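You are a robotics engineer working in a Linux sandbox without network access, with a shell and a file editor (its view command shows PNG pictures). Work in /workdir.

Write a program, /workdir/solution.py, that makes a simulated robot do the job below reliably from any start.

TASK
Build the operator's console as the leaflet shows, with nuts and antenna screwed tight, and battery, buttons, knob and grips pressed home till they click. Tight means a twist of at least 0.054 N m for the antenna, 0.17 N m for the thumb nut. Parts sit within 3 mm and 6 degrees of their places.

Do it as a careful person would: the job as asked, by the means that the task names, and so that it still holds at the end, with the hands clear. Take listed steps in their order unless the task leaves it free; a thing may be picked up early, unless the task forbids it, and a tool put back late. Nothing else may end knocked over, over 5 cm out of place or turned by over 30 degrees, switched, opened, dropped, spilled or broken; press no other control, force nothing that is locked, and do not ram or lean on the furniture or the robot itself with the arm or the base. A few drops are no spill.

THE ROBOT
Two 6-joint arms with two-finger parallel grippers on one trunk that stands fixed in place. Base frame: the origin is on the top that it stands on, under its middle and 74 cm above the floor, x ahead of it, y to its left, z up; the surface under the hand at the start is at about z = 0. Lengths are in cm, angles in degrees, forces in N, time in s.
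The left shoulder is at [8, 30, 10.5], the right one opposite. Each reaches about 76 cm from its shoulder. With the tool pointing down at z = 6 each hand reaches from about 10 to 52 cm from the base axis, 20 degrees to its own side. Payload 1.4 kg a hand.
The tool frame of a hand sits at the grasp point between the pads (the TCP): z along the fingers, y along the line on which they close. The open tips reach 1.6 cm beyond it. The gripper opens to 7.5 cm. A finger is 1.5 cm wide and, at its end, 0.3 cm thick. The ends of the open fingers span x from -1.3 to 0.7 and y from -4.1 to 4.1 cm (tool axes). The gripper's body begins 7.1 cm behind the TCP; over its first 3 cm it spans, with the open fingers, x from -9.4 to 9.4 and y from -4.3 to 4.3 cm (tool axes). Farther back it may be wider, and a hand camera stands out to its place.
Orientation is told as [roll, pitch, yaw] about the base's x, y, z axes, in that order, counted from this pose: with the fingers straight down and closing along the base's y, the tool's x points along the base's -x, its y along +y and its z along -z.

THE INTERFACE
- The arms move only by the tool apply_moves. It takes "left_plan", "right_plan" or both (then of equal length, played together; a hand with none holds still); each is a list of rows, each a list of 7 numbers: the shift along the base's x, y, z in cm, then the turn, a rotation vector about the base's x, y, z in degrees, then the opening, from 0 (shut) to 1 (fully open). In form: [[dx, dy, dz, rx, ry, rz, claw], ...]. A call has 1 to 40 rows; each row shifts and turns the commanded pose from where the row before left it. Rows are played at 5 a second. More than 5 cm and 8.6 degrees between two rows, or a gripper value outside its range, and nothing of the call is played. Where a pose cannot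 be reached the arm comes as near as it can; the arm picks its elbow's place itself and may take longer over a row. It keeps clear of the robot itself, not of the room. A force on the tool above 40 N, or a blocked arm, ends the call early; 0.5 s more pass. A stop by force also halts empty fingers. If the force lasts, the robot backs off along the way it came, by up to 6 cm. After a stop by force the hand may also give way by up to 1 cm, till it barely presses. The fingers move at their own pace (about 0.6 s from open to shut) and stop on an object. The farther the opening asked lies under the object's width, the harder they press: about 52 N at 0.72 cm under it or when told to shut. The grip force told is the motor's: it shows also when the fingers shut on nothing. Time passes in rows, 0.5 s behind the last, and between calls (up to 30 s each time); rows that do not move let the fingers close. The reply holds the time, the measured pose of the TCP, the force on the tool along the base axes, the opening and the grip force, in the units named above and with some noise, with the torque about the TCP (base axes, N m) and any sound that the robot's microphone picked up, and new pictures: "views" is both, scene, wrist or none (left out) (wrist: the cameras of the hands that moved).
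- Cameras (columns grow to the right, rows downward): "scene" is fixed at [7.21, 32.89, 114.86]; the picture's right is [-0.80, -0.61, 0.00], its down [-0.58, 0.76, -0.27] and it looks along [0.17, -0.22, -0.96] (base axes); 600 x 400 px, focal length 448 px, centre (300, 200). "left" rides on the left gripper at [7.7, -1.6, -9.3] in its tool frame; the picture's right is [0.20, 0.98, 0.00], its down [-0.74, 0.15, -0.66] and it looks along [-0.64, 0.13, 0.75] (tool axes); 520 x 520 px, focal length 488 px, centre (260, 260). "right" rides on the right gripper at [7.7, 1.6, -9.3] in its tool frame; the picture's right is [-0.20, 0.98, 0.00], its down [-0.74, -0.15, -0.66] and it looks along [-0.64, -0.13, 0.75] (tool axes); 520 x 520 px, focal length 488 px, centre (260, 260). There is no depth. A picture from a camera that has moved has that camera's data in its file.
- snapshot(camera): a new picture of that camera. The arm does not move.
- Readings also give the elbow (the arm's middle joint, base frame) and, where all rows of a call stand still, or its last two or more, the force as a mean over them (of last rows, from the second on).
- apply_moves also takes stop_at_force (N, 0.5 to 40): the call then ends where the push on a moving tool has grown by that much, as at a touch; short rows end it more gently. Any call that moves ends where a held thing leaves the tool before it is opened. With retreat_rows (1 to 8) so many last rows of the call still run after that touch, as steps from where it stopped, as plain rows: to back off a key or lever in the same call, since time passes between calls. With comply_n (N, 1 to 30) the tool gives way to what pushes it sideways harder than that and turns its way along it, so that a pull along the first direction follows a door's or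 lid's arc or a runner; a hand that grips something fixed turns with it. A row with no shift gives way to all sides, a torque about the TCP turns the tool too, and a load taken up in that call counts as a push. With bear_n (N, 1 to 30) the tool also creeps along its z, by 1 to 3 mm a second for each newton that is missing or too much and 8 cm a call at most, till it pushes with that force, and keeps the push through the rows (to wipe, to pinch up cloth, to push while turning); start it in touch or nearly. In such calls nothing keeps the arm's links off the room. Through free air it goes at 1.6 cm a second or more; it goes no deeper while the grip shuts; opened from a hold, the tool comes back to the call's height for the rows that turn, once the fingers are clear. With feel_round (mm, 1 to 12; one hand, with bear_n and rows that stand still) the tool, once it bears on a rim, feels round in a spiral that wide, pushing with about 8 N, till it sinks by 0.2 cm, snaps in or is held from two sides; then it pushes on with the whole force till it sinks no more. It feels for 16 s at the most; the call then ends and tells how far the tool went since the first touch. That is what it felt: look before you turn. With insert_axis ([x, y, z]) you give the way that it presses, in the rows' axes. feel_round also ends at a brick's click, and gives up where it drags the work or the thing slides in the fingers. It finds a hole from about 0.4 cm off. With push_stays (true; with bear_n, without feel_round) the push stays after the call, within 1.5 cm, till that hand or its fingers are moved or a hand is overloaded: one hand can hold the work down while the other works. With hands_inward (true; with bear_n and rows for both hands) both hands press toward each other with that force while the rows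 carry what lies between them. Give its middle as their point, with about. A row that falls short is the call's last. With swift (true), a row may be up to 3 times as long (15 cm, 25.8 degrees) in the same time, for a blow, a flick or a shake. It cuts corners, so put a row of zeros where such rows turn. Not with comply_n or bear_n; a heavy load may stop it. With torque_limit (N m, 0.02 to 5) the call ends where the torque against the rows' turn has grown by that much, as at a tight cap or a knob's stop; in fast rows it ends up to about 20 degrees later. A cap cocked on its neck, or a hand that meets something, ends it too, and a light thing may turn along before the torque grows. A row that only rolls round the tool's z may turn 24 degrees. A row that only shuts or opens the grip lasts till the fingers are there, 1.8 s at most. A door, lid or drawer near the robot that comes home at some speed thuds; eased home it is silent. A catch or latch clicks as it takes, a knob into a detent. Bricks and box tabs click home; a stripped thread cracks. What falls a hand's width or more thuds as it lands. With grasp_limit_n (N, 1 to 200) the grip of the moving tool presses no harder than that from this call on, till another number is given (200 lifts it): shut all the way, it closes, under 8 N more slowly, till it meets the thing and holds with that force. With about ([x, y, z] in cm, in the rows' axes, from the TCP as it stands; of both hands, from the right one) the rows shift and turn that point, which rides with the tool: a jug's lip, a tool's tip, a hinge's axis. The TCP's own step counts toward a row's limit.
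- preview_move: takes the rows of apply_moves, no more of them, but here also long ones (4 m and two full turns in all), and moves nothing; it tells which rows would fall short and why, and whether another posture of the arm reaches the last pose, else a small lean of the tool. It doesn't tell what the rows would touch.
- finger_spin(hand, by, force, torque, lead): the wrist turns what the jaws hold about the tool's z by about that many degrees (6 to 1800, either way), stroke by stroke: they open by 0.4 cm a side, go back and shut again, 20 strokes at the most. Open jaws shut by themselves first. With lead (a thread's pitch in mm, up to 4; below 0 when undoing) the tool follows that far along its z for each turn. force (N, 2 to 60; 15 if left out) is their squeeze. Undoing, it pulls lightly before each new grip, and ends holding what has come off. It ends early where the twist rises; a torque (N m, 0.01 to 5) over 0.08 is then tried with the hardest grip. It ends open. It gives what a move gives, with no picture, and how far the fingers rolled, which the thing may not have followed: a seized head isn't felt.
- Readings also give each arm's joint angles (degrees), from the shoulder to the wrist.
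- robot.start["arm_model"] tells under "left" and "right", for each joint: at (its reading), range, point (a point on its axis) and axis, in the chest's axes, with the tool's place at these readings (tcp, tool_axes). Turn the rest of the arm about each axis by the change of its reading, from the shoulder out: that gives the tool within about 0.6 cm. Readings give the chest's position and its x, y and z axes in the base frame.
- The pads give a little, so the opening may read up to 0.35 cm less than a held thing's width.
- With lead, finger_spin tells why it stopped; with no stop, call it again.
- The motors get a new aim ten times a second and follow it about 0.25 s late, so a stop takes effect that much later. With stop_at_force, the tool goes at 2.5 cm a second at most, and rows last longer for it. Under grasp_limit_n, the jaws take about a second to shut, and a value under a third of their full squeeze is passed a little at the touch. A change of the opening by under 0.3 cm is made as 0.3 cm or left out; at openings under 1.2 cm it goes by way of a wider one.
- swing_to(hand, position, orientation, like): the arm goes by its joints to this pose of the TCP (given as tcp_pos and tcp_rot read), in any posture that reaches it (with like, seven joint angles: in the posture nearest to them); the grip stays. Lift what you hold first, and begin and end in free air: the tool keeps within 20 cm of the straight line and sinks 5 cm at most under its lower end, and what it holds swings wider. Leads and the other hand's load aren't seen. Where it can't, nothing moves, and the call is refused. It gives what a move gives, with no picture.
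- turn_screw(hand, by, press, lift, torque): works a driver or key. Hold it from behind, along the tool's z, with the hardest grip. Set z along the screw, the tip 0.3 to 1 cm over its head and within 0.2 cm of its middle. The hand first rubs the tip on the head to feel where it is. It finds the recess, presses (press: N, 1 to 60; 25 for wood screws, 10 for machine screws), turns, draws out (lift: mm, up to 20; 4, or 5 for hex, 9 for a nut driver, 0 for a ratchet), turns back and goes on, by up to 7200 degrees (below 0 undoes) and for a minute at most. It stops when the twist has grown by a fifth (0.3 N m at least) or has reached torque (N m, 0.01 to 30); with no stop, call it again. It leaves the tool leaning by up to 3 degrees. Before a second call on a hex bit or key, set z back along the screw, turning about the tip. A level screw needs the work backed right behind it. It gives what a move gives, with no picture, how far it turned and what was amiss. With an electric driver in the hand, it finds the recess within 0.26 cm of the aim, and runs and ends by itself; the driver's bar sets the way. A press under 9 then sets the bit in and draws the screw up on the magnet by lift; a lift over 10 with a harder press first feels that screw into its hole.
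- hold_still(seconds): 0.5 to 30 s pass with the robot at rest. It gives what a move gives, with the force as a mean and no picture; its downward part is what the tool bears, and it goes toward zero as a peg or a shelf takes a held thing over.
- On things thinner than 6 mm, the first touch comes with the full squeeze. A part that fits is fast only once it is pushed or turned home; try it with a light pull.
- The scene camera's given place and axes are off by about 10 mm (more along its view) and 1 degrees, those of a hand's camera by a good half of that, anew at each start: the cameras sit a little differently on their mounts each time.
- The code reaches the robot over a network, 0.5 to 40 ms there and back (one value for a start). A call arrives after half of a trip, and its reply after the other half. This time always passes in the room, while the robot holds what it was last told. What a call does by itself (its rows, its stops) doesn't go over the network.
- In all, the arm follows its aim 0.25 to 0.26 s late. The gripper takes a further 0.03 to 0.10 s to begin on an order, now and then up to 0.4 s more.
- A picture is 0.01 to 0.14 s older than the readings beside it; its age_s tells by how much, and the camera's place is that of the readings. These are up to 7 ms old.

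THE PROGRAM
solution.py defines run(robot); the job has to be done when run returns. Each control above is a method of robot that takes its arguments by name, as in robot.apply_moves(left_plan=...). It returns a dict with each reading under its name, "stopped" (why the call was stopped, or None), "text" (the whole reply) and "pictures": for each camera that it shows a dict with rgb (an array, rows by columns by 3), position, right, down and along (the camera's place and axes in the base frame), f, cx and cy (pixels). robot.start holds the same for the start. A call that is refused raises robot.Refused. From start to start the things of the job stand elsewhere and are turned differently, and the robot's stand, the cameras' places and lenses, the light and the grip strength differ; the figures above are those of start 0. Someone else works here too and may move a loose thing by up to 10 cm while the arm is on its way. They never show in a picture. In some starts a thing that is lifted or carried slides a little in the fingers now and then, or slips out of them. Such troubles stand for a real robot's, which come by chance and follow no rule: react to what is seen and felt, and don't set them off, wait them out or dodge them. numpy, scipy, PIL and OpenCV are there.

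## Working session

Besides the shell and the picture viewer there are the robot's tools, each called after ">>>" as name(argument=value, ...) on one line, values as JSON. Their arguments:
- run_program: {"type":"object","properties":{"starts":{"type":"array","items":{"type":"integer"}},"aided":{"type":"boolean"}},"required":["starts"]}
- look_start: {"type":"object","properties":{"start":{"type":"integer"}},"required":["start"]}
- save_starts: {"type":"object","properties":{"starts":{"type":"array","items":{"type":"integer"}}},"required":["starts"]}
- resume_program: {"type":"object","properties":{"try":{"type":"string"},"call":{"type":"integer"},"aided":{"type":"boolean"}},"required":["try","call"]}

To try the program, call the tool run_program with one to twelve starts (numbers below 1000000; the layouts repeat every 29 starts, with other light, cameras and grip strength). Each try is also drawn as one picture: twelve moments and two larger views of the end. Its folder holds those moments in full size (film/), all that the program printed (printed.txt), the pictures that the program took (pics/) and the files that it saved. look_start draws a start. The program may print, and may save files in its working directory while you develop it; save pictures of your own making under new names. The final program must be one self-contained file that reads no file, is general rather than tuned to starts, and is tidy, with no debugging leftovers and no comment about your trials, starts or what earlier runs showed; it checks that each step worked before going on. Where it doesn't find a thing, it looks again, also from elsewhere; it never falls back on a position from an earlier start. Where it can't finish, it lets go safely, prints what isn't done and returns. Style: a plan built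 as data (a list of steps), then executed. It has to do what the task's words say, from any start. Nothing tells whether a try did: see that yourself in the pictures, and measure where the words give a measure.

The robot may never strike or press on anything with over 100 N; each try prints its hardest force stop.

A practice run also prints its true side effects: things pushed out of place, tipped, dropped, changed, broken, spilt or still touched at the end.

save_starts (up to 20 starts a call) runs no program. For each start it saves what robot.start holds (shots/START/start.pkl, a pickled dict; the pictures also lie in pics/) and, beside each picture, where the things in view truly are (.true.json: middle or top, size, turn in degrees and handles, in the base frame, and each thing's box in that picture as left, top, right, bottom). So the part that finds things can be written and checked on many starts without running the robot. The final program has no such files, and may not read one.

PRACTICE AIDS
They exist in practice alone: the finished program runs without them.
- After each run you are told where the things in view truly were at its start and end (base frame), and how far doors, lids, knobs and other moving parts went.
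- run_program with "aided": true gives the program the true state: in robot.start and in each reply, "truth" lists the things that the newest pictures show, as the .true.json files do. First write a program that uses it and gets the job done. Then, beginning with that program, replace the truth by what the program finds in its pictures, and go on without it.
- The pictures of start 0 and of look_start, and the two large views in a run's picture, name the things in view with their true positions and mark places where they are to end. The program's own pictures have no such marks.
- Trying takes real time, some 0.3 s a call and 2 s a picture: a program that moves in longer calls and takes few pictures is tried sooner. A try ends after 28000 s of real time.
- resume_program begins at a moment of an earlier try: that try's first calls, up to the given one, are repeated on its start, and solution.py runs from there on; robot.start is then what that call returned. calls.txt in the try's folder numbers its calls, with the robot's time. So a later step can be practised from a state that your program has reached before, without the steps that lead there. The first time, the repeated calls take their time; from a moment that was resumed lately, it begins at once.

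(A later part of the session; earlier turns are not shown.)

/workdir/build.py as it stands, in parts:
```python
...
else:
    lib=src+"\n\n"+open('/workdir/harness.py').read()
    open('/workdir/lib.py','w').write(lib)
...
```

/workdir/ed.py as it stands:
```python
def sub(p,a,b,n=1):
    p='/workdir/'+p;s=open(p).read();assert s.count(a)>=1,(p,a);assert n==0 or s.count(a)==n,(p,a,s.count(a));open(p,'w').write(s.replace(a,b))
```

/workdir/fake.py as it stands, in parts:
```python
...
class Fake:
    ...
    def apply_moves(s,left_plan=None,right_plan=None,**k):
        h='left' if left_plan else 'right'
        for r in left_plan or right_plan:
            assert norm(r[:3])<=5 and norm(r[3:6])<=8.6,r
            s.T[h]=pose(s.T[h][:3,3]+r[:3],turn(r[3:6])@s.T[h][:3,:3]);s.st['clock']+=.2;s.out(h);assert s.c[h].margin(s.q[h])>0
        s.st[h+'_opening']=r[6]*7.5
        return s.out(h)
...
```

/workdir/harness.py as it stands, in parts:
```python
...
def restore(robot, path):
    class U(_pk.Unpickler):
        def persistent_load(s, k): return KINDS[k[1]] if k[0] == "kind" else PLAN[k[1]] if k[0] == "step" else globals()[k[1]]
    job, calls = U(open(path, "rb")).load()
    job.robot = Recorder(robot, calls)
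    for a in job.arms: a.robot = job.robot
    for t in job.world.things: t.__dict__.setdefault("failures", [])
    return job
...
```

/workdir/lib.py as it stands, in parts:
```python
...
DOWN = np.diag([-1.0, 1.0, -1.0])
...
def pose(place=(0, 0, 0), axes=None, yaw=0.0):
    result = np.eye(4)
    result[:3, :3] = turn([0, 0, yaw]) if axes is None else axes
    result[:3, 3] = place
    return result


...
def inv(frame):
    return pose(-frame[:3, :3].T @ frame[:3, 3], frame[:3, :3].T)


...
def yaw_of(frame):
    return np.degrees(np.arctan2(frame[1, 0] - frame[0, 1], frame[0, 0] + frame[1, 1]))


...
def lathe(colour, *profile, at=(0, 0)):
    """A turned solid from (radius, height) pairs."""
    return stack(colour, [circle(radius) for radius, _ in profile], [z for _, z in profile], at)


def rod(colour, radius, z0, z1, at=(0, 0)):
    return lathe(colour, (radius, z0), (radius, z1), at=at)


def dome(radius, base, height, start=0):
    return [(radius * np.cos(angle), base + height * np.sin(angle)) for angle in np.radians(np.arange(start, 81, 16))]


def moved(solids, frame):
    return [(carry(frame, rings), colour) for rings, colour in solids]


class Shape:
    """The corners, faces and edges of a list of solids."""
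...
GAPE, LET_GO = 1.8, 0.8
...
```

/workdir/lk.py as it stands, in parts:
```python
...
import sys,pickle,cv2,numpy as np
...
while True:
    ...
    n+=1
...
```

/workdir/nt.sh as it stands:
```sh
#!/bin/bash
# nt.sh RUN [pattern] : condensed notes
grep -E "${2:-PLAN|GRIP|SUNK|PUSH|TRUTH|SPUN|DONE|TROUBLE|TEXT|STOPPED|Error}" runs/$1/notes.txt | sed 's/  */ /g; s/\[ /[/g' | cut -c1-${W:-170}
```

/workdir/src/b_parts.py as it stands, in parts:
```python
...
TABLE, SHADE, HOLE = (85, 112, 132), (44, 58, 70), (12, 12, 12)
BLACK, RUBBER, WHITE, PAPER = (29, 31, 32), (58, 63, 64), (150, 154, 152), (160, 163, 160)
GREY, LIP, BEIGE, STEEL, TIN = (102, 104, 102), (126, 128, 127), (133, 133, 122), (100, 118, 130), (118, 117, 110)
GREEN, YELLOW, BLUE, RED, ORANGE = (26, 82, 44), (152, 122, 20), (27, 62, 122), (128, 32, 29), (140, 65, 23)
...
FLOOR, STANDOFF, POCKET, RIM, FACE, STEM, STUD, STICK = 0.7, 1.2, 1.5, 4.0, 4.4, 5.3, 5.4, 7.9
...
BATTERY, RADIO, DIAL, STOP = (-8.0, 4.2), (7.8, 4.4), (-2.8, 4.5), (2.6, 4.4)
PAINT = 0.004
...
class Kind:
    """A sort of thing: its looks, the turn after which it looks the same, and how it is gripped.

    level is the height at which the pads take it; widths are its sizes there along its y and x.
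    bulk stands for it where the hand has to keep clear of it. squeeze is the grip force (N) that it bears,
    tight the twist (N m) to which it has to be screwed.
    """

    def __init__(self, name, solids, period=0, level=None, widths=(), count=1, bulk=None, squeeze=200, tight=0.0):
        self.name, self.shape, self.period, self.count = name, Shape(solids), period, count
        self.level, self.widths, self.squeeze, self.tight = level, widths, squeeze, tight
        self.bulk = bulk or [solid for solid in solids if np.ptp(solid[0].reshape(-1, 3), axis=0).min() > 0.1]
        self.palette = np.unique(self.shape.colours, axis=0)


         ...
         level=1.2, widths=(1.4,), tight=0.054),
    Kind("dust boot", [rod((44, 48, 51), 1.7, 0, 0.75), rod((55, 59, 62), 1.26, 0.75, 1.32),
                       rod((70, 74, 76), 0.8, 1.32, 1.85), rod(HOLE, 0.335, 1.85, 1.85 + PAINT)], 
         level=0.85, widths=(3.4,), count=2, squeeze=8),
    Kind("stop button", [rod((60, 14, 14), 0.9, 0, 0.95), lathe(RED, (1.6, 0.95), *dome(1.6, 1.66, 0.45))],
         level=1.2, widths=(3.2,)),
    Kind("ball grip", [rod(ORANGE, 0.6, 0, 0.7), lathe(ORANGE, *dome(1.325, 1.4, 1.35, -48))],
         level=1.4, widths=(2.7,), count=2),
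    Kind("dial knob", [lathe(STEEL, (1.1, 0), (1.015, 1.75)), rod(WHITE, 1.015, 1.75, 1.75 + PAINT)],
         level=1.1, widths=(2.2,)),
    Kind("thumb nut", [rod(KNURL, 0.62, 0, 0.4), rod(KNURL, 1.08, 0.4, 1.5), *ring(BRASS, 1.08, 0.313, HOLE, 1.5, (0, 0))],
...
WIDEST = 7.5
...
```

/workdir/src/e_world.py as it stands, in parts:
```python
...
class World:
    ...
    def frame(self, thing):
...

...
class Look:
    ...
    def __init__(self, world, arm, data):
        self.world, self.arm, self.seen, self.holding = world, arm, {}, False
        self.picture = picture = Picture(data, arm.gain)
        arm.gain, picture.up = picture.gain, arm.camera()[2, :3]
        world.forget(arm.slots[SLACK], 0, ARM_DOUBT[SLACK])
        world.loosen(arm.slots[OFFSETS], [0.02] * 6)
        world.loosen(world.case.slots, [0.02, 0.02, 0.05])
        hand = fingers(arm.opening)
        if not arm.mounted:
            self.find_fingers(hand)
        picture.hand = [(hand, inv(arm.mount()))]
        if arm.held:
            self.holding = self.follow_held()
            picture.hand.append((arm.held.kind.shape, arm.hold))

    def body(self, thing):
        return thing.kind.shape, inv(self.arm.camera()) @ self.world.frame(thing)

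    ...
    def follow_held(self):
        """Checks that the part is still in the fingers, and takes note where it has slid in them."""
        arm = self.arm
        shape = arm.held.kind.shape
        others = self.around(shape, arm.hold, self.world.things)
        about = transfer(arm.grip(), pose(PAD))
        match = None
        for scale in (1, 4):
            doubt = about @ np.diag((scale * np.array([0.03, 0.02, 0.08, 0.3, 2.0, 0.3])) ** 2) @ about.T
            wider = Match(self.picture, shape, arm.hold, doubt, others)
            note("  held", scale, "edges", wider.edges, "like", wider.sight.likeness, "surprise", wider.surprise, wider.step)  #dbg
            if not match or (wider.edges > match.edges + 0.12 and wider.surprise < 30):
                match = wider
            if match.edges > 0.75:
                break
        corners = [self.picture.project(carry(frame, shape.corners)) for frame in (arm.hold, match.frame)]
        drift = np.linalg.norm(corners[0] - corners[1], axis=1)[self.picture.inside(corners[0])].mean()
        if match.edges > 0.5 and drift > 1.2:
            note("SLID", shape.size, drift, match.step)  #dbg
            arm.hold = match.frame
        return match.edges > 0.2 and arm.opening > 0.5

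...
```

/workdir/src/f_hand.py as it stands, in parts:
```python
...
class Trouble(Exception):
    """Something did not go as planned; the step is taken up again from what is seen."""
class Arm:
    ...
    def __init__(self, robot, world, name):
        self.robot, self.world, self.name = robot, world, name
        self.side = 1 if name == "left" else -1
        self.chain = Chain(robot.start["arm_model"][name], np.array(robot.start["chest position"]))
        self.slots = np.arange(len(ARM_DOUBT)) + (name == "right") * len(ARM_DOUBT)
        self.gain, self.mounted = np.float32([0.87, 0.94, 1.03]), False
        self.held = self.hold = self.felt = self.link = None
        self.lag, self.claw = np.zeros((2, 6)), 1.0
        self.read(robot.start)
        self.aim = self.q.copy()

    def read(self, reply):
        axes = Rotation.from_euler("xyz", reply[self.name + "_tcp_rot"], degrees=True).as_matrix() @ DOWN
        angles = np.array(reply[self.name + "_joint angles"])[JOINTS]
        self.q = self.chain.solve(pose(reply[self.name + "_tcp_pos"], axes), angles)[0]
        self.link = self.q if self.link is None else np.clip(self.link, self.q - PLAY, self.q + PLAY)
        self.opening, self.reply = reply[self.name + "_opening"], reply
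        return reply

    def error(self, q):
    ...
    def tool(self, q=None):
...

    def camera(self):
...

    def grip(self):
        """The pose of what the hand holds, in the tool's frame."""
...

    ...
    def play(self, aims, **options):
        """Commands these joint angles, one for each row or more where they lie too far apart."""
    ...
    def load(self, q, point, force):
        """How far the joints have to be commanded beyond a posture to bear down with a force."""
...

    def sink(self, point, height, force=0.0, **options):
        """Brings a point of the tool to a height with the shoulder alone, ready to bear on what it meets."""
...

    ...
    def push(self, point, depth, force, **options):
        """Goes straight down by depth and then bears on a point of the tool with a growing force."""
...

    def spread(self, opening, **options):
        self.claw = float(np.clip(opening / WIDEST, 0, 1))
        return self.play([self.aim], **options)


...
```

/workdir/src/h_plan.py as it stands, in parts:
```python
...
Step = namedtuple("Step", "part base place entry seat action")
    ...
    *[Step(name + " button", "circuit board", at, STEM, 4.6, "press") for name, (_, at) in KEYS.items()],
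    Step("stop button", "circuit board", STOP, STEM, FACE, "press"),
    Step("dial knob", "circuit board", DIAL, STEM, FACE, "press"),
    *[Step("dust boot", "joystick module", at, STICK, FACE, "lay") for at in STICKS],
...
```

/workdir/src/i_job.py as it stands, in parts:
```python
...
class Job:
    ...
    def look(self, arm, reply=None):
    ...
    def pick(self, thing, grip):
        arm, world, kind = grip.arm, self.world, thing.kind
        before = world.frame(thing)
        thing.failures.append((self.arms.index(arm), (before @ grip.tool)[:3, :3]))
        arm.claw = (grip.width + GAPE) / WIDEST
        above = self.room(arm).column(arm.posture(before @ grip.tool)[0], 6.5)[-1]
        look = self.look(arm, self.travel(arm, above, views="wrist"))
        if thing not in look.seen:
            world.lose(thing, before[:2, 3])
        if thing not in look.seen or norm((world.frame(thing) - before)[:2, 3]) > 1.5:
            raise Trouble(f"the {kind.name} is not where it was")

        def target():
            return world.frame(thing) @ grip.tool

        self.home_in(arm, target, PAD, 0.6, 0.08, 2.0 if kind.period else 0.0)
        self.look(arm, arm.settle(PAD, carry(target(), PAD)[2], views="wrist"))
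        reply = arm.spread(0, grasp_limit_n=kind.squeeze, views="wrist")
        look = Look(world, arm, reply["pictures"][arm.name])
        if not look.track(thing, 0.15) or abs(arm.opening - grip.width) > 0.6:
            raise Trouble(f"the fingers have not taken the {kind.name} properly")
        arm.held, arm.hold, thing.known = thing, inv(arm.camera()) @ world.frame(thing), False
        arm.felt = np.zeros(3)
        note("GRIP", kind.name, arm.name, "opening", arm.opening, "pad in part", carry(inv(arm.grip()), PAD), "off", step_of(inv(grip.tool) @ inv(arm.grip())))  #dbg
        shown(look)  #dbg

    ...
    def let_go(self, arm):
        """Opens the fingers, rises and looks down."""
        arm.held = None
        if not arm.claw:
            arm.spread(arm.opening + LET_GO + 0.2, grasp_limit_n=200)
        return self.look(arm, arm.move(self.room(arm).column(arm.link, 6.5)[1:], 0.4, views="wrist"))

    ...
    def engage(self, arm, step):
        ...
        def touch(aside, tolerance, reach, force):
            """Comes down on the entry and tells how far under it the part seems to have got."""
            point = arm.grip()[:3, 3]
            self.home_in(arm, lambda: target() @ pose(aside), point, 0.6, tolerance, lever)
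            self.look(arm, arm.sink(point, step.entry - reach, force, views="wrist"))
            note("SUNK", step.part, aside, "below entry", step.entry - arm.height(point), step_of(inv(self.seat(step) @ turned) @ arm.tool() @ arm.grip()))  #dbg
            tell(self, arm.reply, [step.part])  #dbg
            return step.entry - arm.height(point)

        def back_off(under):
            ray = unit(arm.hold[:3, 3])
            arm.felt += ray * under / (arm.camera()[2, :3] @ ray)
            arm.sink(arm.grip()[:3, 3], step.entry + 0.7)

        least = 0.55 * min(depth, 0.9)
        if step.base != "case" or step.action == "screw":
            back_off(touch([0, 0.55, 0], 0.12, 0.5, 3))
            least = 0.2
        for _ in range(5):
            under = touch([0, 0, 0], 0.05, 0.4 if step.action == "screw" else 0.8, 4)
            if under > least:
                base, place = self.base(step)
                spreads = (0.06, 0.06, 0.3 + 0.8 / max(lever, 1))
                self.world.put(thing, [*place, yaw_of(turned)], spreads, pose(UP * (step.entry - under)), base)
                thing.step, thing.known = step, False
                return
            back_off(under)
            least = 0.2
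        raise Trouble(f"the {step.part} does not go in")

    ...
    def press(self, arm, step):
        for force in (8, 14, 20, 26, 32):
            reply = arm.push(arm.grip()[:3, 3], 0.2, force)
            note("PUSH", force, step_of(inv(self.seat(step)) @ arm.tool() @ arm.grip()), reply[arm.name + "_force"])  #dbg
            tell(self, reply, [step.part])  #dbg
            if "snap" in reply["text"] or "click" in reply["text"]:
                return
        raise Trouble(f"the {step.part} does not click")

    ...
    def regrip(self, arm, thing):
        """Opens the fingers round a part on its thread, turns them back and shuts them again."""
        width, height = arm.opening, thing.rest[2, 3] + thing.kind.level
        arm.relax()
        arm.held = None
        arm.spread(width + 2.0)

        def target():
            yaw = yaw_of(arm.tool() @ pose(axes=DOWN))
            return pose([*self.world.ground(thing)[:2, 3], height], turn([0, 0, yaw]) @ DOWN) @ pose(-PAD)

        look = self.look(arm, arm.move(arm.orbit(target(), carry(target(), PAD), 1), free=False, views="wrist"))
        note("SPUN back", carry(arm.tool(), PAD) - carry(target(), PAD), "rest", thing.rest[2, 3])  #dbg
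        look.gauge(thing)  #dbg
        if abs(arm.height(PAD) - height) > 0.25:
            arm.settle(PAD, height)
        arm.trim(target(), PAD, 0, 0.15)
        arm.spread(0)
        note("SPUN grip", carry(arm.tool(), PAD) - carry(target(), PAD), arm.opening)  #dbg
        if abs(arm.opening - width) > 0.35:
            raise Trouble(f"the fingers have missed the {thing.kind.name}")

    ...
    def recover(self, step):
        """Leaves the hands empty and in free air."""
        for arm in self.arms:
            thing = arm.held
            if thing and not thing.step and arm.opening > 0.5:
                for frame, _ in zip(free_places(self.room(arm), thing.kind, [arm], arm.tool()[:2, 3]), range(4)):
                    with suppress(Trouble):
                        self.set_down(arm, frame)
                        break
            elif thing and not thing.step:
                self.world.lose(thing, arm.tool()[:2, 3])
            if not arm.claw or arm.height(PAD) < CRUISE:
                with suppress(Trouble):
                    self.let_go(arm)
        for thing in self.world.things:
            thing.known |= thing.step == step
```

View /workdir/tmp/s.png

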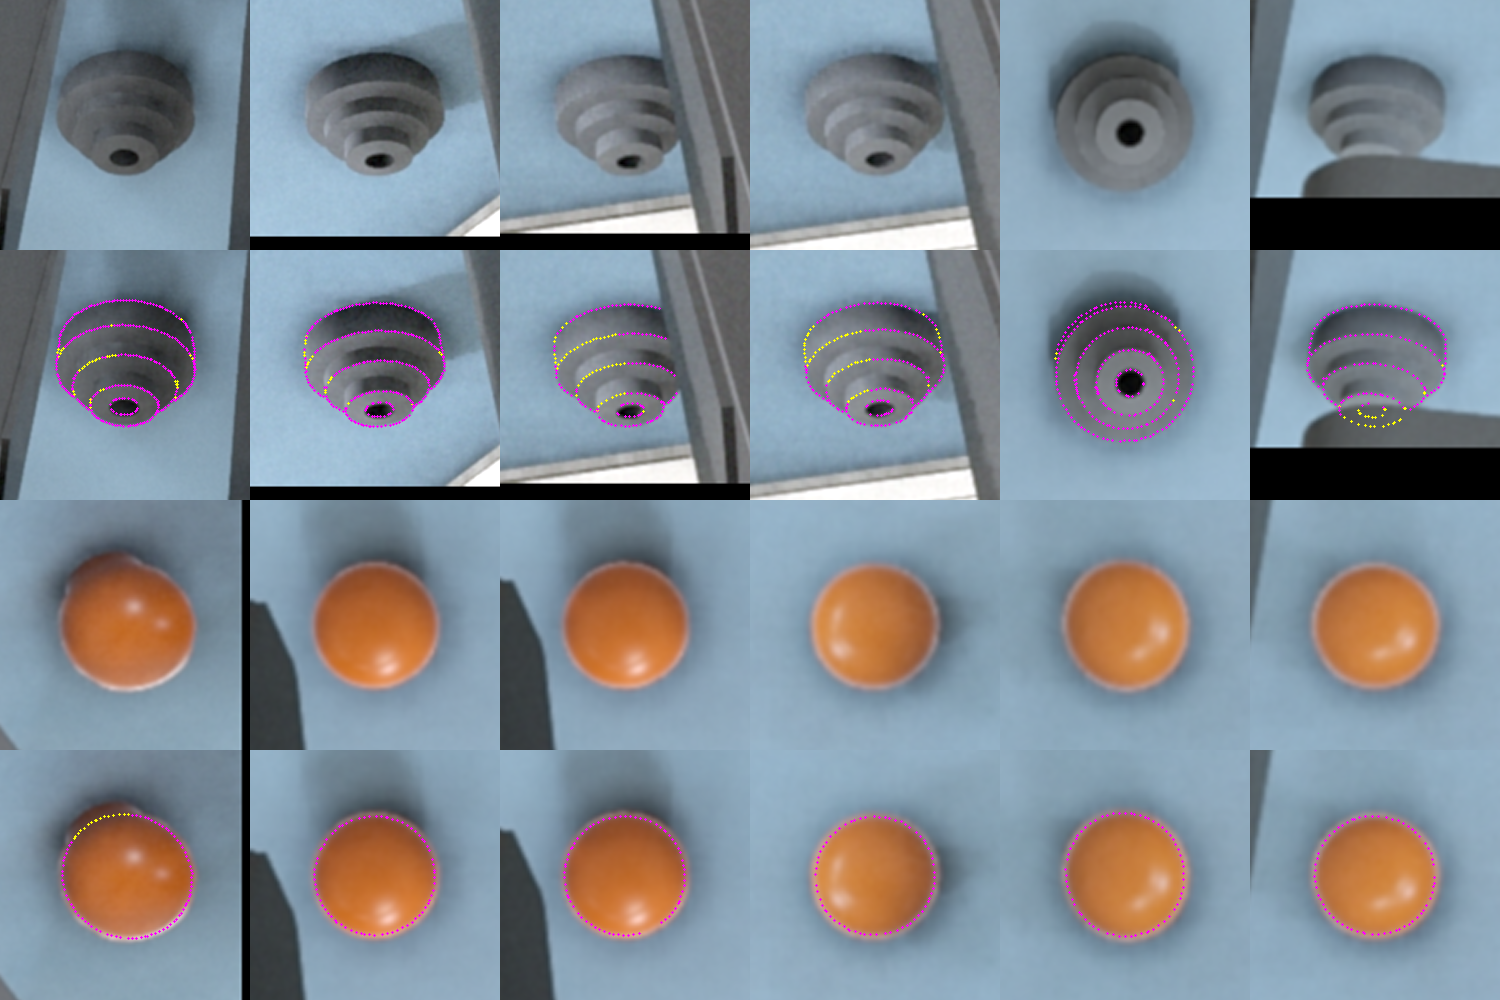

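```bash
cd /workdir; cat runs/*/notes.txt | grep -o "TEXT.*" | sed 's/[0-9.]\+/N/g' | sort | uniq -c | sort -rn | cut -c1-200 | head -14; python - <<'E'
import pickle
f=open('/workdir/runs/022_start0/log.pkl','rb');seen=set()
while True:
    try:n,k,r=pickle.load(f)
    except EOFError:break
    if 'heard' in r['text'] and 'h' not in seen: seen.add('h');print(n,list(r), r.get('heard'))
    if n=='snapshot' and 's' not in seen: seen.add('s');print(n,list(r),r['text'][:300])
E
sed -n '/^\[84[0-9] /,/^\[858 /p' runs/022_start0/notes.txt | grep -v "track\|late\|LOOK\|blob" | sed 's/  */ /g' | cut -c1-150 | head -50
```

```text
     37 TEXT apply_moves ['stops so far: N, the hardest at N N']
     12 TEXT apply_moves ['stops so far: N, the hardest at N N', 'stopped in row N (left hand): the force on the tool passed its limit at N N (the readings are from after the stop); the commanded pose
     12 TEXT apply_moves ['stops so far: N']
      9 TEXT apply_moves ['heard: snap']
      7 TEXT apply_moves ['stopped in row N (left hand): the torque grew by the amount asked; the commanded pose is now the measured one']
      4 TEXT swing_to ['stops so far: N, the hardest at N N']
      4 TEXT apply_moves ['stopped in row N (left hand): the held thing left the tool; the commanded pose is now the measured one']
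      4 TEXT apply_moves ['stopped in row N (left hand): the force on the tool passed its limit at N N (the readings are from after the stop); the commanded pose is now the measured one']
      2 TEXT finger_spin ['fingers rolled: N', 'strokes: N', 'stopped: the arm has no room for the strokes']
      1 TEXT swing_to ['stops so far: N']
      1 TEXT finger_spin ['fingers rolled: N', 'strokes: N']
      1 TEXT finger_spin ['fingers rolled: N', 'strokes: N', 'stopped: the grip shut on nothing']
      1 TEXT apply_moves ['stops so far: N', 'stopped in row N (right hand): the arm was blocked (hand on something outside); the commanded pose is now the measured one']
snapshot ['stopped', 'text', 'taken', 'truth', 'pictures'] taken
apply_moves ['stopped', 'text', 'clock', 'left_tcp_pos', 'left_tcp_rot', 'left_force', 'left_torque', 'left_opening', 'left_gripper_force', 'left_joint angles', 'left_elbow', 'right_tcp_pos', 'right_tcp_rot', 'right_force', 'right_torque', 'right_opening', 'right_gripper_force', 'right_joint angles', 'right_elbow', "left joints allow a turn about the tool's z of", 'chest position', 'chest axes', 'heard', 'truth', 'pictures'] snap
[840 1337s] held 1 edges 0.70 like 0.33 surprise 0.18 [-0.01 0.01 0.02 0.03 -0.29 -0.08]
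[840 1337s] held 4 edges 0.72 like 0.33 surprise 0.23 [-0.01 0.01 0.03 0.3 -0.57 -0.23]
[840 1337s] home 1.05 over 0.14 tilt 3.81
[841 1338s] trim [-1.51 -0.48 -0. ]
[842 1340s] trim [ 1.99 -1.24 -0. ]
[843 1341s] trim [ 0.88 -0.69 -0. ]
[844 1341s] held 1 edges 0.69 like 0.34 surprise 0.38 [-0.02 0. 0.04 -0.16 -0.64 -0.06]
[844 1341s] held 4 edges 0.71 like 0.34 surprise 0.43 [-0.03 0.01 0.06 0.15 -0.97 -0.3 ]
[844 1341s] home 1.79 over 0.36 tilt 3.70
[844 1341s] trim [ 1.6 -0.81 -0. ]
[845 1343s] trim [ 1.12 -0.57 -0. ]
[846 1344s] trim [ 0.24 -0.13 -0. ]
[847 1344s] held 1 edges 0.69 like 0.32 surprise 0.07 [-0. 0. 0.01 -0.13 -0.19 -0.04]
[847 1344s] held 4 edges 0.69 like 0.32 surprise 0.04 [-0. 0.01 0.01 -0.05 -0.24 -0.21]
[847 1344s] home 0.28 over 0.37 tilt 3.67
[848 1346s] held 1 edges 0.69 like 0.35 surprise 0.18 [-0.01 0. 0.03 -0.14 -0.47 -0.04]
[848 1346s] held 4 edges 0.69 like 0.35 surprise 0.05 [-0.01 0. 0.02 -0.2 -0.44 -0.2 ]
[848 1346s] SUNK dial knob [0, 0.55, 0] below entry 0.20 [ 0.25 0.42 0.77 -1.78 -3.18 0.6 ]
[848 1346s] TRUTH dial knob [35.7 10.9 6.2] -132.00 tilt 1 foot [5.3, 7.1]
[849 1348s] home 4.03 over 0.79 tilt 3.66
[851 1349s] held 1 edges 0.69 like 0.33 surprise 0.81 [-0.01 0.01 0.04 0.05 -0.76 -0.04]
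[851 1349s] held 4 edges 0.70 like 0.33 surprise 0.62 [-0.01 0.02 0.04 0.6 -0.91 -0.06]
[851 1349s] home 0.15 over 0.50 tilt 0.64
[852 1351s] held 1 edges 0.67 like 0.34 surprise 0.55 [-0.01 0.01 0.03 0.06 -0.58 -0.04]
[852 1351s] held 4 edges 0.71 like 0.35 surprise 1.71 [-0.02 0.03 0.08 0.81 -1.76 -0.12]
[852 1351s] SUNK dial knob [0, 0, 0] below entry -0.08 [-0.08 0.18 0.98 0.22 1.01 -0.43]
[852 1351s] TRUTH dial knob [36.1 10.8 6.2] -133.00 tilt 4 foot [5.2, 7.2]
[853 1353s] TEXT apply_moves ['heard: snap']
[853 1353s] home 0.39 over -0.09 tilt 1.02
[855 1354s] held 1 edges 0.69 like 0.36 surprise 1.81 [-0.01 0.01 0.07 -0.11 -1.36 0. ]
[855 1354s] held 4 edges 0.74 like 0.36 surprise 2.24 [-0.02 0.03 0.11 0.75 -2.29 -0.12]
[855 1354s] home 0.75 over -0.21 tilt 1.13
[856 1356s] trim [-0.74 -0.9 0. ]
[857 1357s] trim [-0.92 -1.52 0. ]
```

```bash
cd /workdir; cp -r src backup/src_03; python - <<'E'
from ed import sub
sub('src/b_parts.py','''    Kind("dust boot", [rod((44, 48, 51), 1.7, 0, 0.75), rod((55, 59, 62), 1.26, 0.75, 1.32),
                       rod((70, 74, 76), 0.8, 1.32, 1.85), rod(HOLE, 0.335, 1.85, 1.85 + PAINT)], 
''','''    Kind("dust boot", [rod((44, 48, 51), 1.7, 0, 0.79), rod((55, 59, 62), 1.255, 0.79, 1.31),
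                       rod((70, 74, 76), 0.8, 1.31, 1.83), rod(HOLE, 0.33, 1.83, 1.83 + PAINT)],
''')
sub('src/b_parts.py','''    Kind("stop button", [rod((60, 14, 14), 0.9, 0, 0.95), lathe(RED, (1.6, 0.95), *dome(1.6, 1.66, 0.45))],
         level=1.2, widths=(3.2,)),
    Kind("ball grip", [rod(ORANGE, 0.6, 0, 0.7), lathe(ORANGE, *dome(1.325, 1.4, 1.35, -48))],
         level=1.4, widths=(2.7,), count=2),
    Kind("dial knob", [lathe(STEEL, (1.1, 0), (1.015, 1.75)), rod(WHITE, 1.015, 1.75, 1.75 + PAINT)],
''','''    Kind("stop button", [rod((60, 14, 14), 0.9, 0, 1.02),
                         lathe(RED, (1.59, 1.02), (1.59, 1.86), (1.27, 2.16), (0.87, 2.42), (0.4, 2.58))],
         level=1.3, widths=(3.2,)),
    Kind("ball grip", [rod(ORANGE, 0.9, 0, 0.5), lathe(ORANGE, *dome(1.31, 1.4, 1.36, -48))],
         level=1.4, widths=(2.7,), count=2),
    Kind("dial knob", [lathe(STEEL, (1.1, 0), (0.995, 1.8)), rod(TIN, 0.987, 1.8, 1.8 + PAINT)],
''')
sub('src/h_plan.py','''STOP, STEM, FACE, "press"),
    Step("dial knob", "circuit board", DIAL, STEM, FACE, "press"),''','''STOP, STEM, 4.6, "press"),
    Step("dial knob", "circuit board", DIAL, STEM, 4.5, "press"),''')
sub('src/f_hand.py','''        self.lag, self.claw = np.zeros((2, 6)), 1.0
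''','''        self.lag, self.claw, self.clicked = np.zeros((2, 6)), 1.0, False
''')
sub('src/f_hand.py','''reply[self.name + "_opening"], reply
''','''reply[self.name + "_opening"], reply
        self.clicked |= any(sound in str(reply.get("heard")) for sound in ("snap", "click"))
''')
sub('src/e_world.py','drift > 1.2','drift > 2.2')
sub('src/i_job.py','''            self.look(arm, arm.sink(point, step.entry - reach, force, views="wrist"))
''','''            arm.sink(point, step.entry - reach, force)
            self.look(arm, arm.play([arm.aim] * 2, views="wrist"))
''')
sub('src/i_job.py','''        least = 0.55 * min(depth, 0.9)
        if step.base != "case" or step.action == "screw":
            back_off(touch([0, 0.55, 0], 0.12, 0.5, 3))
            least = 0.2
        for _ in range(5):
            under = touch([0, 0, 0], 0.05, 0.4 if step.action == "screw" else 0.8, 4)
            if under > least:
''','''        least, arm.clicked = 0.55 * min(depth, 0.9), False
        if step.base != "case" or step.action == "screw":
            back_off(touch([0, 0.55, 0], 0.12, 0.5, 3))
            least = 0.2
        for _ in range(5):
            under = touch([0, 0, 0], 0.05, 0.4 if step.action == "screw" else 0.8, 4)
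            if under > least or arm.clicked:
''')
sub('src/i_job.py','''        for force in (8, 14, 20, 26, 32):
            reply = arm.push(arm.grip()[:3, 3], 0.2, force)
''','''        for force in (8, 14, 20):
            if arm.clicked:
                return
            reply = arm.push(arm.grip()[:3, 3], 0.2, force)
''')
sub('src/i_job.py','''            if "snap" in reply["text"] or "click" in reply["text"]:
                return
        raise Trouble(f"the {step.part} does not click")''','''        if not arm.clicked:
            raise Trouble(f"the {step.part} does not click")''')
sub('harness.py','''    for a in job.arms: a.robot = job.robot
''','''    for a in job.arms: a.robot = job.robot; a.__dict__.setdefault("clicked", False)
''')
E
./go.sh 022_start0 14 19; sed -n '822,834p' runs/022_start0/calls.txt
```

```text
[828 1318s] CHECKPOINT 14 call 828
822 1310.6 s apply_moves
823 1310.6 s snapshot
824 1313.2 s apply_moves
825 1314.8 s apply_moves
826 1315.9 s apply_moves
827 1316.8 s apply_moves
828 1318.3 s apply_moves
829 1319.1 s preview_move
830 1324.5 s apply_moves
831 1326.0 s apply_moves
832 1328.1 s apply_moves
833 1328.1 s snapshot
834 1329.5 s apply_moves
```

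>>> resume_program(try="022_start0", call=828, aided=true)

```text
start 0: the program ran to its end; ended at 1442 s after 90 calls; force stops 0; side effects: none; picture: runs/023_start0/film.png
truly, at the start (base frame, cm): circuit board middle [48.1, -9.4, 2.1], turned -73.0 degrees; face panel middle [47.7, 41.0, 1.0], turned -90.0 degrees; radio module middle [17.2, -5.1, 2.3], turned 30.0 degrees; joystick module middle [48.4, 11.2, 3.6], turned 26.0 degrees; dust boot middle [30.9, 40.1, 1.0], turned 146.0 degrees; joystick module middle [26.7, -15.0, 3.6], turned -139.0 degrees; dust boot middle [24.0, -35.3, 1.0], turned -17.0 degrees; battery middle [45.8, 3.3, 1.2], turned 7.0 degrees; antenna middle [39.6, -35.9, 3.1], turned -120.0 degrees; ball grip middle [31.5, 55.7, 1.4], turned -33.0 degrees; thumb nut middle [13.8, 39.5, 0.8], turned -20.0 degrees; ball grip middle [18.8, -29.1, 1.4], turned -98.0 degrees; thumb nut middle [15.3, 4.2, 0.8], turned -105.0 degrees; green button middle [45.6, -41.1, 0.7], turned -24.0 degrees; yellow button middle [15.1, 34.9, 0.7], turned -12.0 degrees; blue button middle [53.6, 8.9, 0.7], turned 172.0 degrees
truly, at the end (base frame, cm): face panel middle [31.7, 8.0, 5.0], turned -90.0 degrees; joystick module middle [27.7, 16.0, 4.3], turned 0.0 degrees; dust boot middle [31.1, 40.5, 1.0], turned 146.0 degrees; joystick module middle [27.7, 0.0, 4.3], turned 90.0 degrees; dust boot middle [24.0, -35.3, 1.0], turned -17.0 degrees; antenna middle [36.1, 0.2, 7.6], turned -48.0 degrees; ball grip middle [31.5, 55.7, 1.4], turned -33.0 degrees; thumb nut middle [32.3, -2.8, 5.1], turned 41.0 degrees; ball grip middle [18.8, -29.1, 1.4], turned -98.0 degrees; thumb nut middle [32.4, 18.8, 5.1], turned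 -14.0 degrees; green button middle [27.5, 12.1, 5.3], turned 80.0 degrees; yellow button middle [27.5, 9.4, 5.3], turned -19.0 degrees; blue button middle [27.5, 6.7, 5.3], turned -47.0 degrees; white button middle [27.4, 4.0, 5.3], turned 45.0 degrees; dial knob middle [36.3, 10.8, 5.4], turned -132.0 degrees; stop button middle [36.1, 5.4, 5.8], turned 56.0 degrees
FAILED step 15
cpu 13
```

```bash
cd /workdir; W=200 ./nt.sh 023_start0 'CHECKPOINT|PLAN|GRIP|SUNK|PUSH|TRUTH|GAUGE|SLID|DONE|TROUBLE|TEXT' | head -40; grep -h "gripper_force" -c runs/023_start0/notes.txt; python - <<'E'
import pickle
f=open('/workdir/runs/023_start0/log.pkl','rb');n=828
while True:
    try:nm,k,r=pickle.load(f)
    except EOFError:break
    if k.get('grasp_limit_n'): print(n,k,r['left_opening'],r['left_gripper_force'])
    n+=1
E
```

```text
[828 0s] CHECKPOINT 14 call 828
[829 0s] PLAN dial knob 3.29 left [23.55 28.76] lean [-0. -0.] None
[835 1330s] GRIP dial knob left opening 2.04 pad in part [0.07 -0.04 1.01] off [-0.07 0.01 0.09 0.36 -0.31 1.5 ]
[841 1339s] SUNK dial knob [0, 0.55, 0] below entry 0.13 [0.19 0.57 0.67 0.05 0.14 0.69]
[841 1339s] TRUTH dial knob [35.6 10.8 6.2] -132.00 tilt 1 foot [5.3, 7.1]
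[847 1346s] SUNK dial knob [0, 0, 0] below entry 0.66 [0.06 -0.05 0.14 -0.81 -0.51 0.75]
[847 1346s] TRUTH dial knob [36.3 10.9 5.5] -132.00 tilt 1 foot [4.6, 6.4]
[848 1347s] TEXT apply_moves ['heard: snap']
[848 1347s] PUSH 8 [-0.13 -0.03 -0.03 -1.14 0.91 -169.24] [-0.3, -0.2, 13.0]
[848 1347s] TRUTH dial knob [36.2 10.8 5.4] -132.00 tilt 1 foot [4.5, 6.3]
[851 1351s] GAUGE dial knob edges 0.76 like 0.69 surprise 5.28 share 1.00 [-0.03 -0.01 0.4 -0.17 -3.99 0.07]
[851 1351s] TRUTH dial knob [36.3 10.8 5.4] -132.00 tilt 0 foot [4.6, 6.3]
[851 1351s] DONE dial knob
[851 1351s] CHECKPOINT 15 call 851
[853 1351s] PLAN dust boot 6.67 left [29.79 39.99] lean [-0. -0.] None
[865 1369s] TROUBLE the fingers have not taken the dust boot properly
[869 1371s] PLAN dust boot 6.66 left [29.79 40. ] lean [-0. -0.] None
[876 1385s] TROUBLE the fingers have not taken the dust boot properly
[880 1387s] PLAN dust boot 6.63 left [29.8 40. ] lean [-0. -0.] None
[889 1403s] TROUBLE the fingers have not taken the dust boot properly
[893 1406s] PLAN dust boot 6.69 left [30.1 40.28] lean [-0. -0.] None
[898 1416s] TROUBLE the fingers have not taken the dust boot properly
[902 1419s] PLAN dust boot 6.69 left [30.08 40.27] lean [-0. -0.] None
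[907 1428s] TROUBLE the fingers have not taken the dust boot properly
[911 1431s] PLAN dust boot 6.69 left [30.08 40.27] lean [-0. -0.] None
[916 1440s] TROUBLE the fingers have not taken the dust boot properly
0
835 {'left_plan': [[0.0, 0.0, 0.0, 0.0, 0.0, 0.0, 0.0]], 'grasp_limit_n': 200, 'views': 'wrist'} 2.04 52.1
850 {'left_plan': [[0.0, 0.0, 0.0, 0.0, 0.0, 0.0, 0.4053333333333333]], 'grasp_limit_n': 200} 3.02 0.0
865 {'left_plan': [[0.0, 0.0, 0.0, 0.0, 0.0, 0.0, 0.0]], 'grasp_limit_n': 8, 'views': 'wrist'} 2.96 3.8
866 {'left_plan': [[0.0, 0.0, 0.0, 0.0, 0.0, 0.0, 0.528]], 'grasp_limit_n': 200} 3.97 0.1
876 {'left_plan': [[0.0, 0.0, 0.0, 0.0, 0.0, 0.0, 0.0]], 'grasp_limit_n': 8, 'views': 'wrist'} 2.81 4.3
877 {'left_plan': [[0.0, 0.0, 0.0, 0.0, 0.0, 0.0, 0.5080000000000001]], 'grasp_limit_n': 200} 3.8 0.0
889 {'left_plan': [[0.0, 0.0, 0.0, 0.0, 0.0, 0.0, 0.0]], 'grasp_limit_n': 8, 'views': 'wrist'} 2.71 4.1
890 {'left_plan': [[0.0, 0.0, 0.0, 0.0, 0.0, 0.0, 0.49466666666666664]], 'grasp_limit_n': 200} 3.7 0.1
898 {'left_plan': [[0.0, 0.0, 0.0, 0.0, 0.0, 0.0, 0.0]], 'grasp_limit_n': 8, 'views': 'wrist'} 2.71 11.3
899 {'left_plan': [[0.0, 0.0, 0.0, 0.0, 0.0, 0.0, 0.49466666666666664]], 'grasp_limit_n': 200} 3.74 0.0
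907 {'left_plan': [[0.0, 0.0, 0.0, 0.0, 0.0, 0.0, 0.0]], 'grasp_limit_n': 8, 'views': 'wrist'} 2.73 10.9
908 {'left_plan': [[0.0, 0.0, 0.0, 0.0, 0.0, 0.0, 0.4973333333333334]], 'grasp_limit_n': 200} 3.7 0.2
916 {'left_plan': [[0.0, 0.0, 0.0, 0.0, 0.0, 0.0, 0.0]], 'grasp_limit_n': 8, 'views': 'wrist'} 2.67 8.2
917 {'left_plan': [[0.0, 0.0, 0.0, 0.0, 0.0, 0.0, 0.48933333333333334]], 'grasp_limit_n': 200} 3.65 0.0
```

```bash
cd /workdir; python lk.py 023_start0 80 864 865 876 889 898 907; sed -n '/^\[86[2-5] /p' runs/023_start0/notes.txt | grep -v "late\|blob" | sed 's/  */ /g' | cut -c1-150 | head -30
```

```text
[862 1364s] settle -0.19
[864 1367s] settle -0.16
[864 1367s] track dust boot 0.00 edges 0.74 like 0.77 surprise 3.93 share 1.00 bare 0.05 [-0.1 0.05 -0.02] True
[864 1367s] LOOK left [29.89 40.04 1.69] seen ['dust boot']
[865 1369s] track dust boot 0.15 edges 0.44 like 0.63 surprise 2.84 share 0.95 bare 0.10 [ 0.04 0.2 -0.1 ] False
[865 1369s] TROUBLE the fingers have not taken the dust boot properly[ WARN:0@0.037] global loadsave.cpp:275 findDecoder imread_('/workdir/runs/023_start0/looks/0865.jpg'): can't open/read file: check file path/integrity
[ WARN:0@0.044] global loadsave.cpp:275 findDecoder imread_('/workdir/runs/023_start0/looks/0876.jpg'): can't open/read file: check file path/integrity
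[ WARN:0@0.049] global loadsave.cpp:275 findDecoder imread_('/workdir/runs/023_start0/looks/0889.jpg'): can't open/read file: check file path/integrity
[ WARN:0@0.055] global loadsave.cpp:275 findDecoder imread_('/workdir/runs/023_start0/looks/0898.jpg'): can't open/read file: check file path/integrity
[ WARN:0@0.060] global loadsave.cpp:275 findDecoder imread_('/workdir/runs/023_start0/looks/0907.jpg'): can't open/read file: check file path/integrity
```

View /workdir/tmp/c.png

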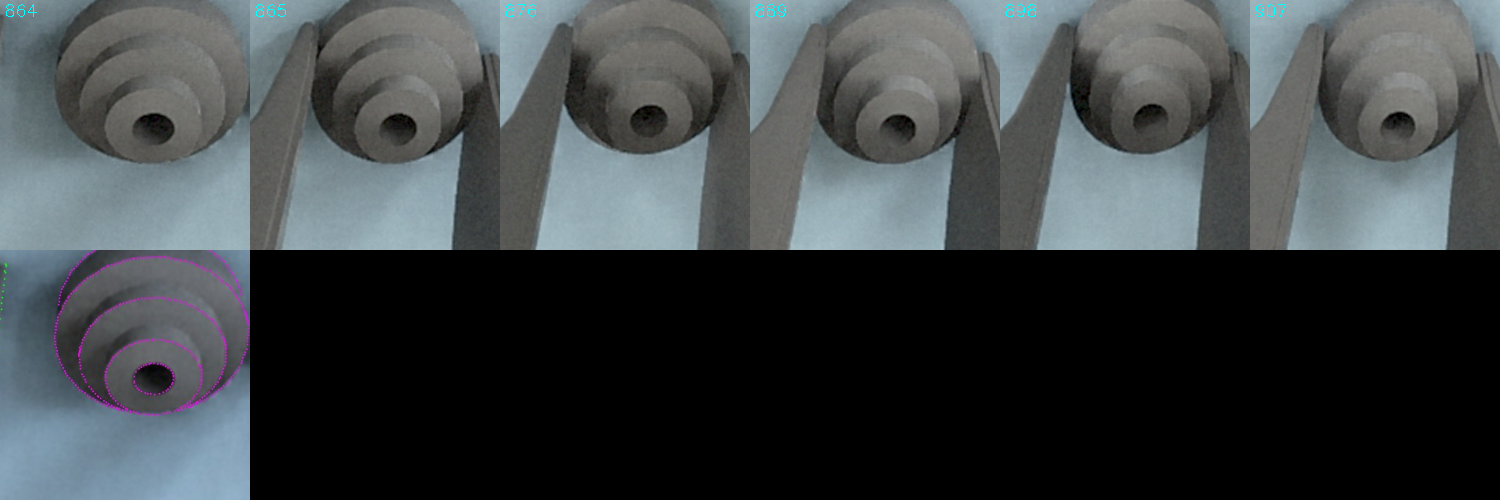

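```bash
cd /workdir; cat > solution.py <<'E'
import cv2,numpy as np
def run(robot):
    ims=[]
    def go(claw,n=1,**k):
        r=robot.apply_moves(left_plan=[[0,0,0,0,0,0,claw/7.5]]*n,**k);return r
    for lim in (1,2,3,5):
        r=go(0,grasp_limit_n=lim);a=(r['left_opening'],r['left_gripper_force'],r['clock'])
        r=go(0,3);b=(r['left_opening'],r['left_gripper_force'])
        r=go(0,5,views='wrist');print('limit',lim,a,b,r['left_opening'],r['left_gripper_force']);ims.append(r['pictures']['left']['rgb'][130:300,180:350])
        go(4.8,grasp_limit_n=200)
    for w in (3.25,3.1,2.95):
        r=go(w);a=(r['left_opening'],r['left_gripper_force'],r['clock'])
        r=go(w,5,views='wrist');print('pos',w,a,r['left_opening'],r['left_gripper_force']);ims.append(r['pictures']['left']['rgb'][130:300,180:350])
        go(4.8)
    cv2.imwrite('boot.png',cv2.resize((255*(np.hstack(ims)[:,:,::-1]/200).clip(0,1)**.6).astype(np.uint8),None,fx=1.3,fy=1.3))
E
```

```text
(no output)
```

>>> resume_program(try="023_start0", call=864)

```text
start 0: the program ran to its end; ended at 1399 s after 25 calls; force stops 0; side effects: none; picture: runs/024_start0/film.png
truly, at the start (base frame, cm): circuit board middle [48.1, -9.4, 2.1], turned -73.0 degrees; face panel middle [47.7, 41.0, 1.0], turned -90.0 degrees; radio module middle [17.2, -5.1, 2.3], turned 30.0 degrees; joystick module middle [48.4, 11.2, 3.6], turned 26.0 degrees; dust boot middle [30.9, 40.1, 1.0], turned 146.0 degrees; joystick module middle [26.7, -15.0, 3.6], turned -139.0 degrees; dust boot middle [24.0, -35.3, 1.0], turned -17.0 degrees; battery middle [45.8, 3.3, 1.2], turned 7.0 degrees; antenna middle [39.6, -35.9, 3.1], turned -120.0 degrees; ball grip middle [31.5, 55.7, 1.4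], turned -33.0 degrees; thumb nut middle [13.8, 39.5, 0.8], turned -20.0 degrees; ball grip middle [18.8, -29.1, 1.4], turned -98.0 degrees; thumb nut middle [15.3, 4.2, 0.8], turned -105.0 degrees; green button middle [45.6, -41.1, 0.7], turned -24.0 degrees; yellow button middle [15.1, 34.9, 0.7], turned -12.0 degrees; blue button middle [53.6, 8.9, 0.7], turned 172.0 degrees
truly, at the end (base frame, cm): face panel middle [31.7, 8.0, 5.0], turned -90.0 degrees; joystick module middle [27.7, 16.0, 4.3], turned 0.0 degrees; dust boot middle [30.9, 40.1, 1.0], turned 133.0 degrees; joystick module middle [27.7, 0.0, 4.3], turned 90.0 degrees; dust boot middle [24.0, -35.3, 1.0], turned -17.0 degrees; antenna middle [36.1, 0.2, 7.6], turned -48.0 degrees; ball grip middle [31.5, 55.7, 1.4], turned -33.0 degrees; thumb nut middle [32.3, -2.8, 5.1], turned 41.0 degrees; ball grip middle [18.8, -29.1, 1.4], turned -98.0 degrees; thumb nut middle [32.4, 18.8, 5.1], turned -14.0 degrees; green button middle [27.5, 12.1, 5.3], turned 80.0 degrees; yellow button middle [27.5, 9.4, 5.3], turned -19.0 degrees; blue button middle [27.5, 6.7, 5.3], turned -47.0 degrees; white button middle [27.4, 4.0, 5.3], turned 45.0 degrees; dial knob middle [36.3, 10.8, 5.4], turned -132.0 degrees; stop button middle [36.1, 5.4, 5.8], turned 56.0 degrees
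limit 1 (2.96, 3.1, 1369.2) (2.96, 3.2) 2.96 2.8
limit 2 (3.23, 0.8, 1374.3) (2.56, 15.9) 2.73 6.7
limit 3 (3.09, 2.4, 1379.9) (3.09, 2.0) 3.09 1.9
limit 5 (3.07, 3.6, 1385.0) (2.75, 5.3) 2.75 5.4
pos 3.25 (3.25, 1.5, 1389.5) 3.25 0.7
pos 3.1 (3.09, 1.6, 1393.0) 3.09 2.0
pos 2.95 (2.98, 0.1, 1396.9) 2.94 1.5
```

View /workdir/runs/024_start0/boot.png

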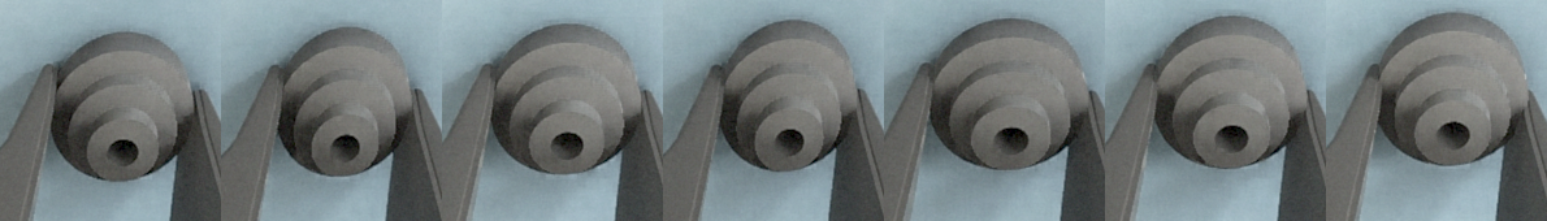

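```bash
cd /workdir; python - <<'E'
from ed import sub
sub('src/b_parts.py','''squeeze is the grip force (N) that it bears,
    tight the twist (N m) to which it has to be screwed.''','''A soft thing is pinched to an opening of pinch
    and no further. tight is the twist (N m) to which a thing has to be screwed.''')
sub('src/b_parts.py','squeeze=200, tight=0.0):','pinch=0.0, tight=0.0):')
sub('src/b_parts.py','''        self.level, self.widths, self.squeeze, self.tight = level, widths, squeeze, tight
''','''        self.level, self.widths, self.pinch, self.tight = level, widths, pinch, tight
        self.pinched = Shape(moved(solids, np.diag([1, (pinch + 0.06) / widths[0], 1, 1]))) if pinch else self.shape
''')
sub('src/b_parts.py','level=0.85, widths=(3.4,), count=2, squeeze=8)','level=0.8, widths=(3.4,), count=2, pinch=3.0)')
sub('src/f_hand.py','self.held = self.hold =','self.pinching = self.held = self.hold =')
sub('src/f_hand.py','''    def spread(self, opening, **options):
        self.claw = float(np.clip(opening / WIDEST, 0, 1))
''','''    def spread(self, opening, pinching=None, **options):
        self.claw, self.pinching = float(np.clip(opening / WIDEST, 0, 1)), pinching
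''')
sub('src/e_world.py','picture.hand.append((arm.held.kind.shape, arm.hold))','picture.hand.append((arm.held.kind.pinched, arm.hold))')
sub('src/e_world.py','''        return thing.kind.shape, inv(self.arm.camera()) @ self.world.frame(thing)''','''        shape = thing.kind.pinched if thing is self.arm.pinching else thing.kind.shape
        return shape, inv(self.arm.camera()) @ self.world.frame(thing)''')
sub('src/e_world.py','shape = arm.held.kind.shape\n','shape = arm.held.kind.pinched\n')
sub('src/i_job.py','''        reply = arm.spread(0, grasp_limit_n=kind.squeeze, views="wrist")
''','''        reply = arm.spread(kind.pinch, thing, views="wrist")
        if not kind.period:
            world.state[thing.slots[2]] += yaw_of(inv(world.frame(thing)) @ arm.tool() @ pose(axes=DOWN))
''')
sub('src/i_job.py','''        if not arm.claw:
            arm.spread(arm.opening + LET_GO + 0.2, grasp_limit_n=200)
''','''        if arm.pinching:
            arm.spread(arm.opening + LET_GO + (0.6 if arm.pinching.kind.pinch else 0.2))
''')
sub('src/i_job.py','        arm.spread(0)\n','        arm.spread(0, thing)\n')
sub('src/i_job.py','if not arm.claw or arm.height','if arm.pinching or arm.height')
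sub('harness.py','a.__dict__.setdefault("clicked", False)','a.__dict__.setdefault("clicked", False); a.__dict__.setdefault("pinching", None)')
E
./go.sh 023_start0 15 19
```

```text
[851 1351s] CHECKPOINT 15 call 851
```

>>> resume_program(try="023_start0", call=851, aided=true)

```text
start 0: the program ran to its end; ended at 1513 s after 122 calls; force stops 0; side effects: none; picture: runs/025_start0/film.png
truly, at the start (base frame, cm): circuit board middle [48.1, -9.4, 2.1], turned -73.0 degrees; face panel middle [47.7, 41.0, 1.0], turned -90.0 degrees; radio module middle [17.2, -5.1, 2.3], turned 30.0 degrees; joystick module middle [48.4, 11.2, 3.6], turned 26.0 degrees; dust boot middle [30.9, 40.1, 1.0], turned 146.0 degrees; joystick module middle [26.7, -15.0, 3.6], turned -139.0 degrees; dust boot middle [24.0, -35.3, 1.0], turned -17.0 degrees; battery middle [45.8, 3.3, 1.2], turned 7.0 degrees; antenna middle [39.6, -35.9, 3.1], turned -120.0 degrees; ball grip middle [31.5, 55.7, 1.4], turned -33.0 degrees; thumb nut middle [13.8, 39.5, 0.8], turned -20.0 degrees; ball grip middle [18.8, -29.1, 1.4], turned -98.0 degrees; thumb nut middle [15.3, 4.2, 0.8], turned -105.0 degrees; green button middle [45.6, -41.1, 0.7], turned -24.0 degrees; yellow button middle [15.1, 34.9, 0.7], turned -12.0 degrees; blue button middle [53.6, 8.9, 0.7], turned 172.0 degrees
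truly, at the end (base frame, cm): face panel middle [31.7, 8.0, 5.0], turned -90.0 degrees; joystick module middle [27.7, 16.0, 4.3], turned 0.0 degrees; dust boot middle [29.6, 18.8, 5.4], turned 157.0 degrees; joystick module middle [27.7, 0.0, 4.3], turned 90.0 degrees; dust boot middle [24.0, -35.3, 1.0], turned -17.0 degrees; antenna middle [36.1, 0.2, 7.6], turned -48.0 degrees; ball grip middle [31.5, 55.7, 1.4], turned -33.0 degrees; thumb nut middle [32.3, -2.8, 5.1], turned 41.0 degrees; ball grip middle [18.8, -29.1, 1.4], turned -98.0 degrees; thumb nut middle [32.4, 18.8, 5.1], turned -14.0 degrees; green button middle [27.5, 12.1, 5.3], turned 80.0 degrees; yellow button middle [27.5, 9.4, 5.3], turned -19.0 degrees; blue button middle [27.4, 6.7, 5.3], turned -47.0 degrees; dial knob middle [36.3, 10.8, 5.4], turned -132.0 degrees; stop button middle [36.1, 5.4, 5.8], turned 56.0 degrees; console case middle [31.7, 8.0, 2.7], turned -90.0 degrees
FAILED step 15
cpu 14
```

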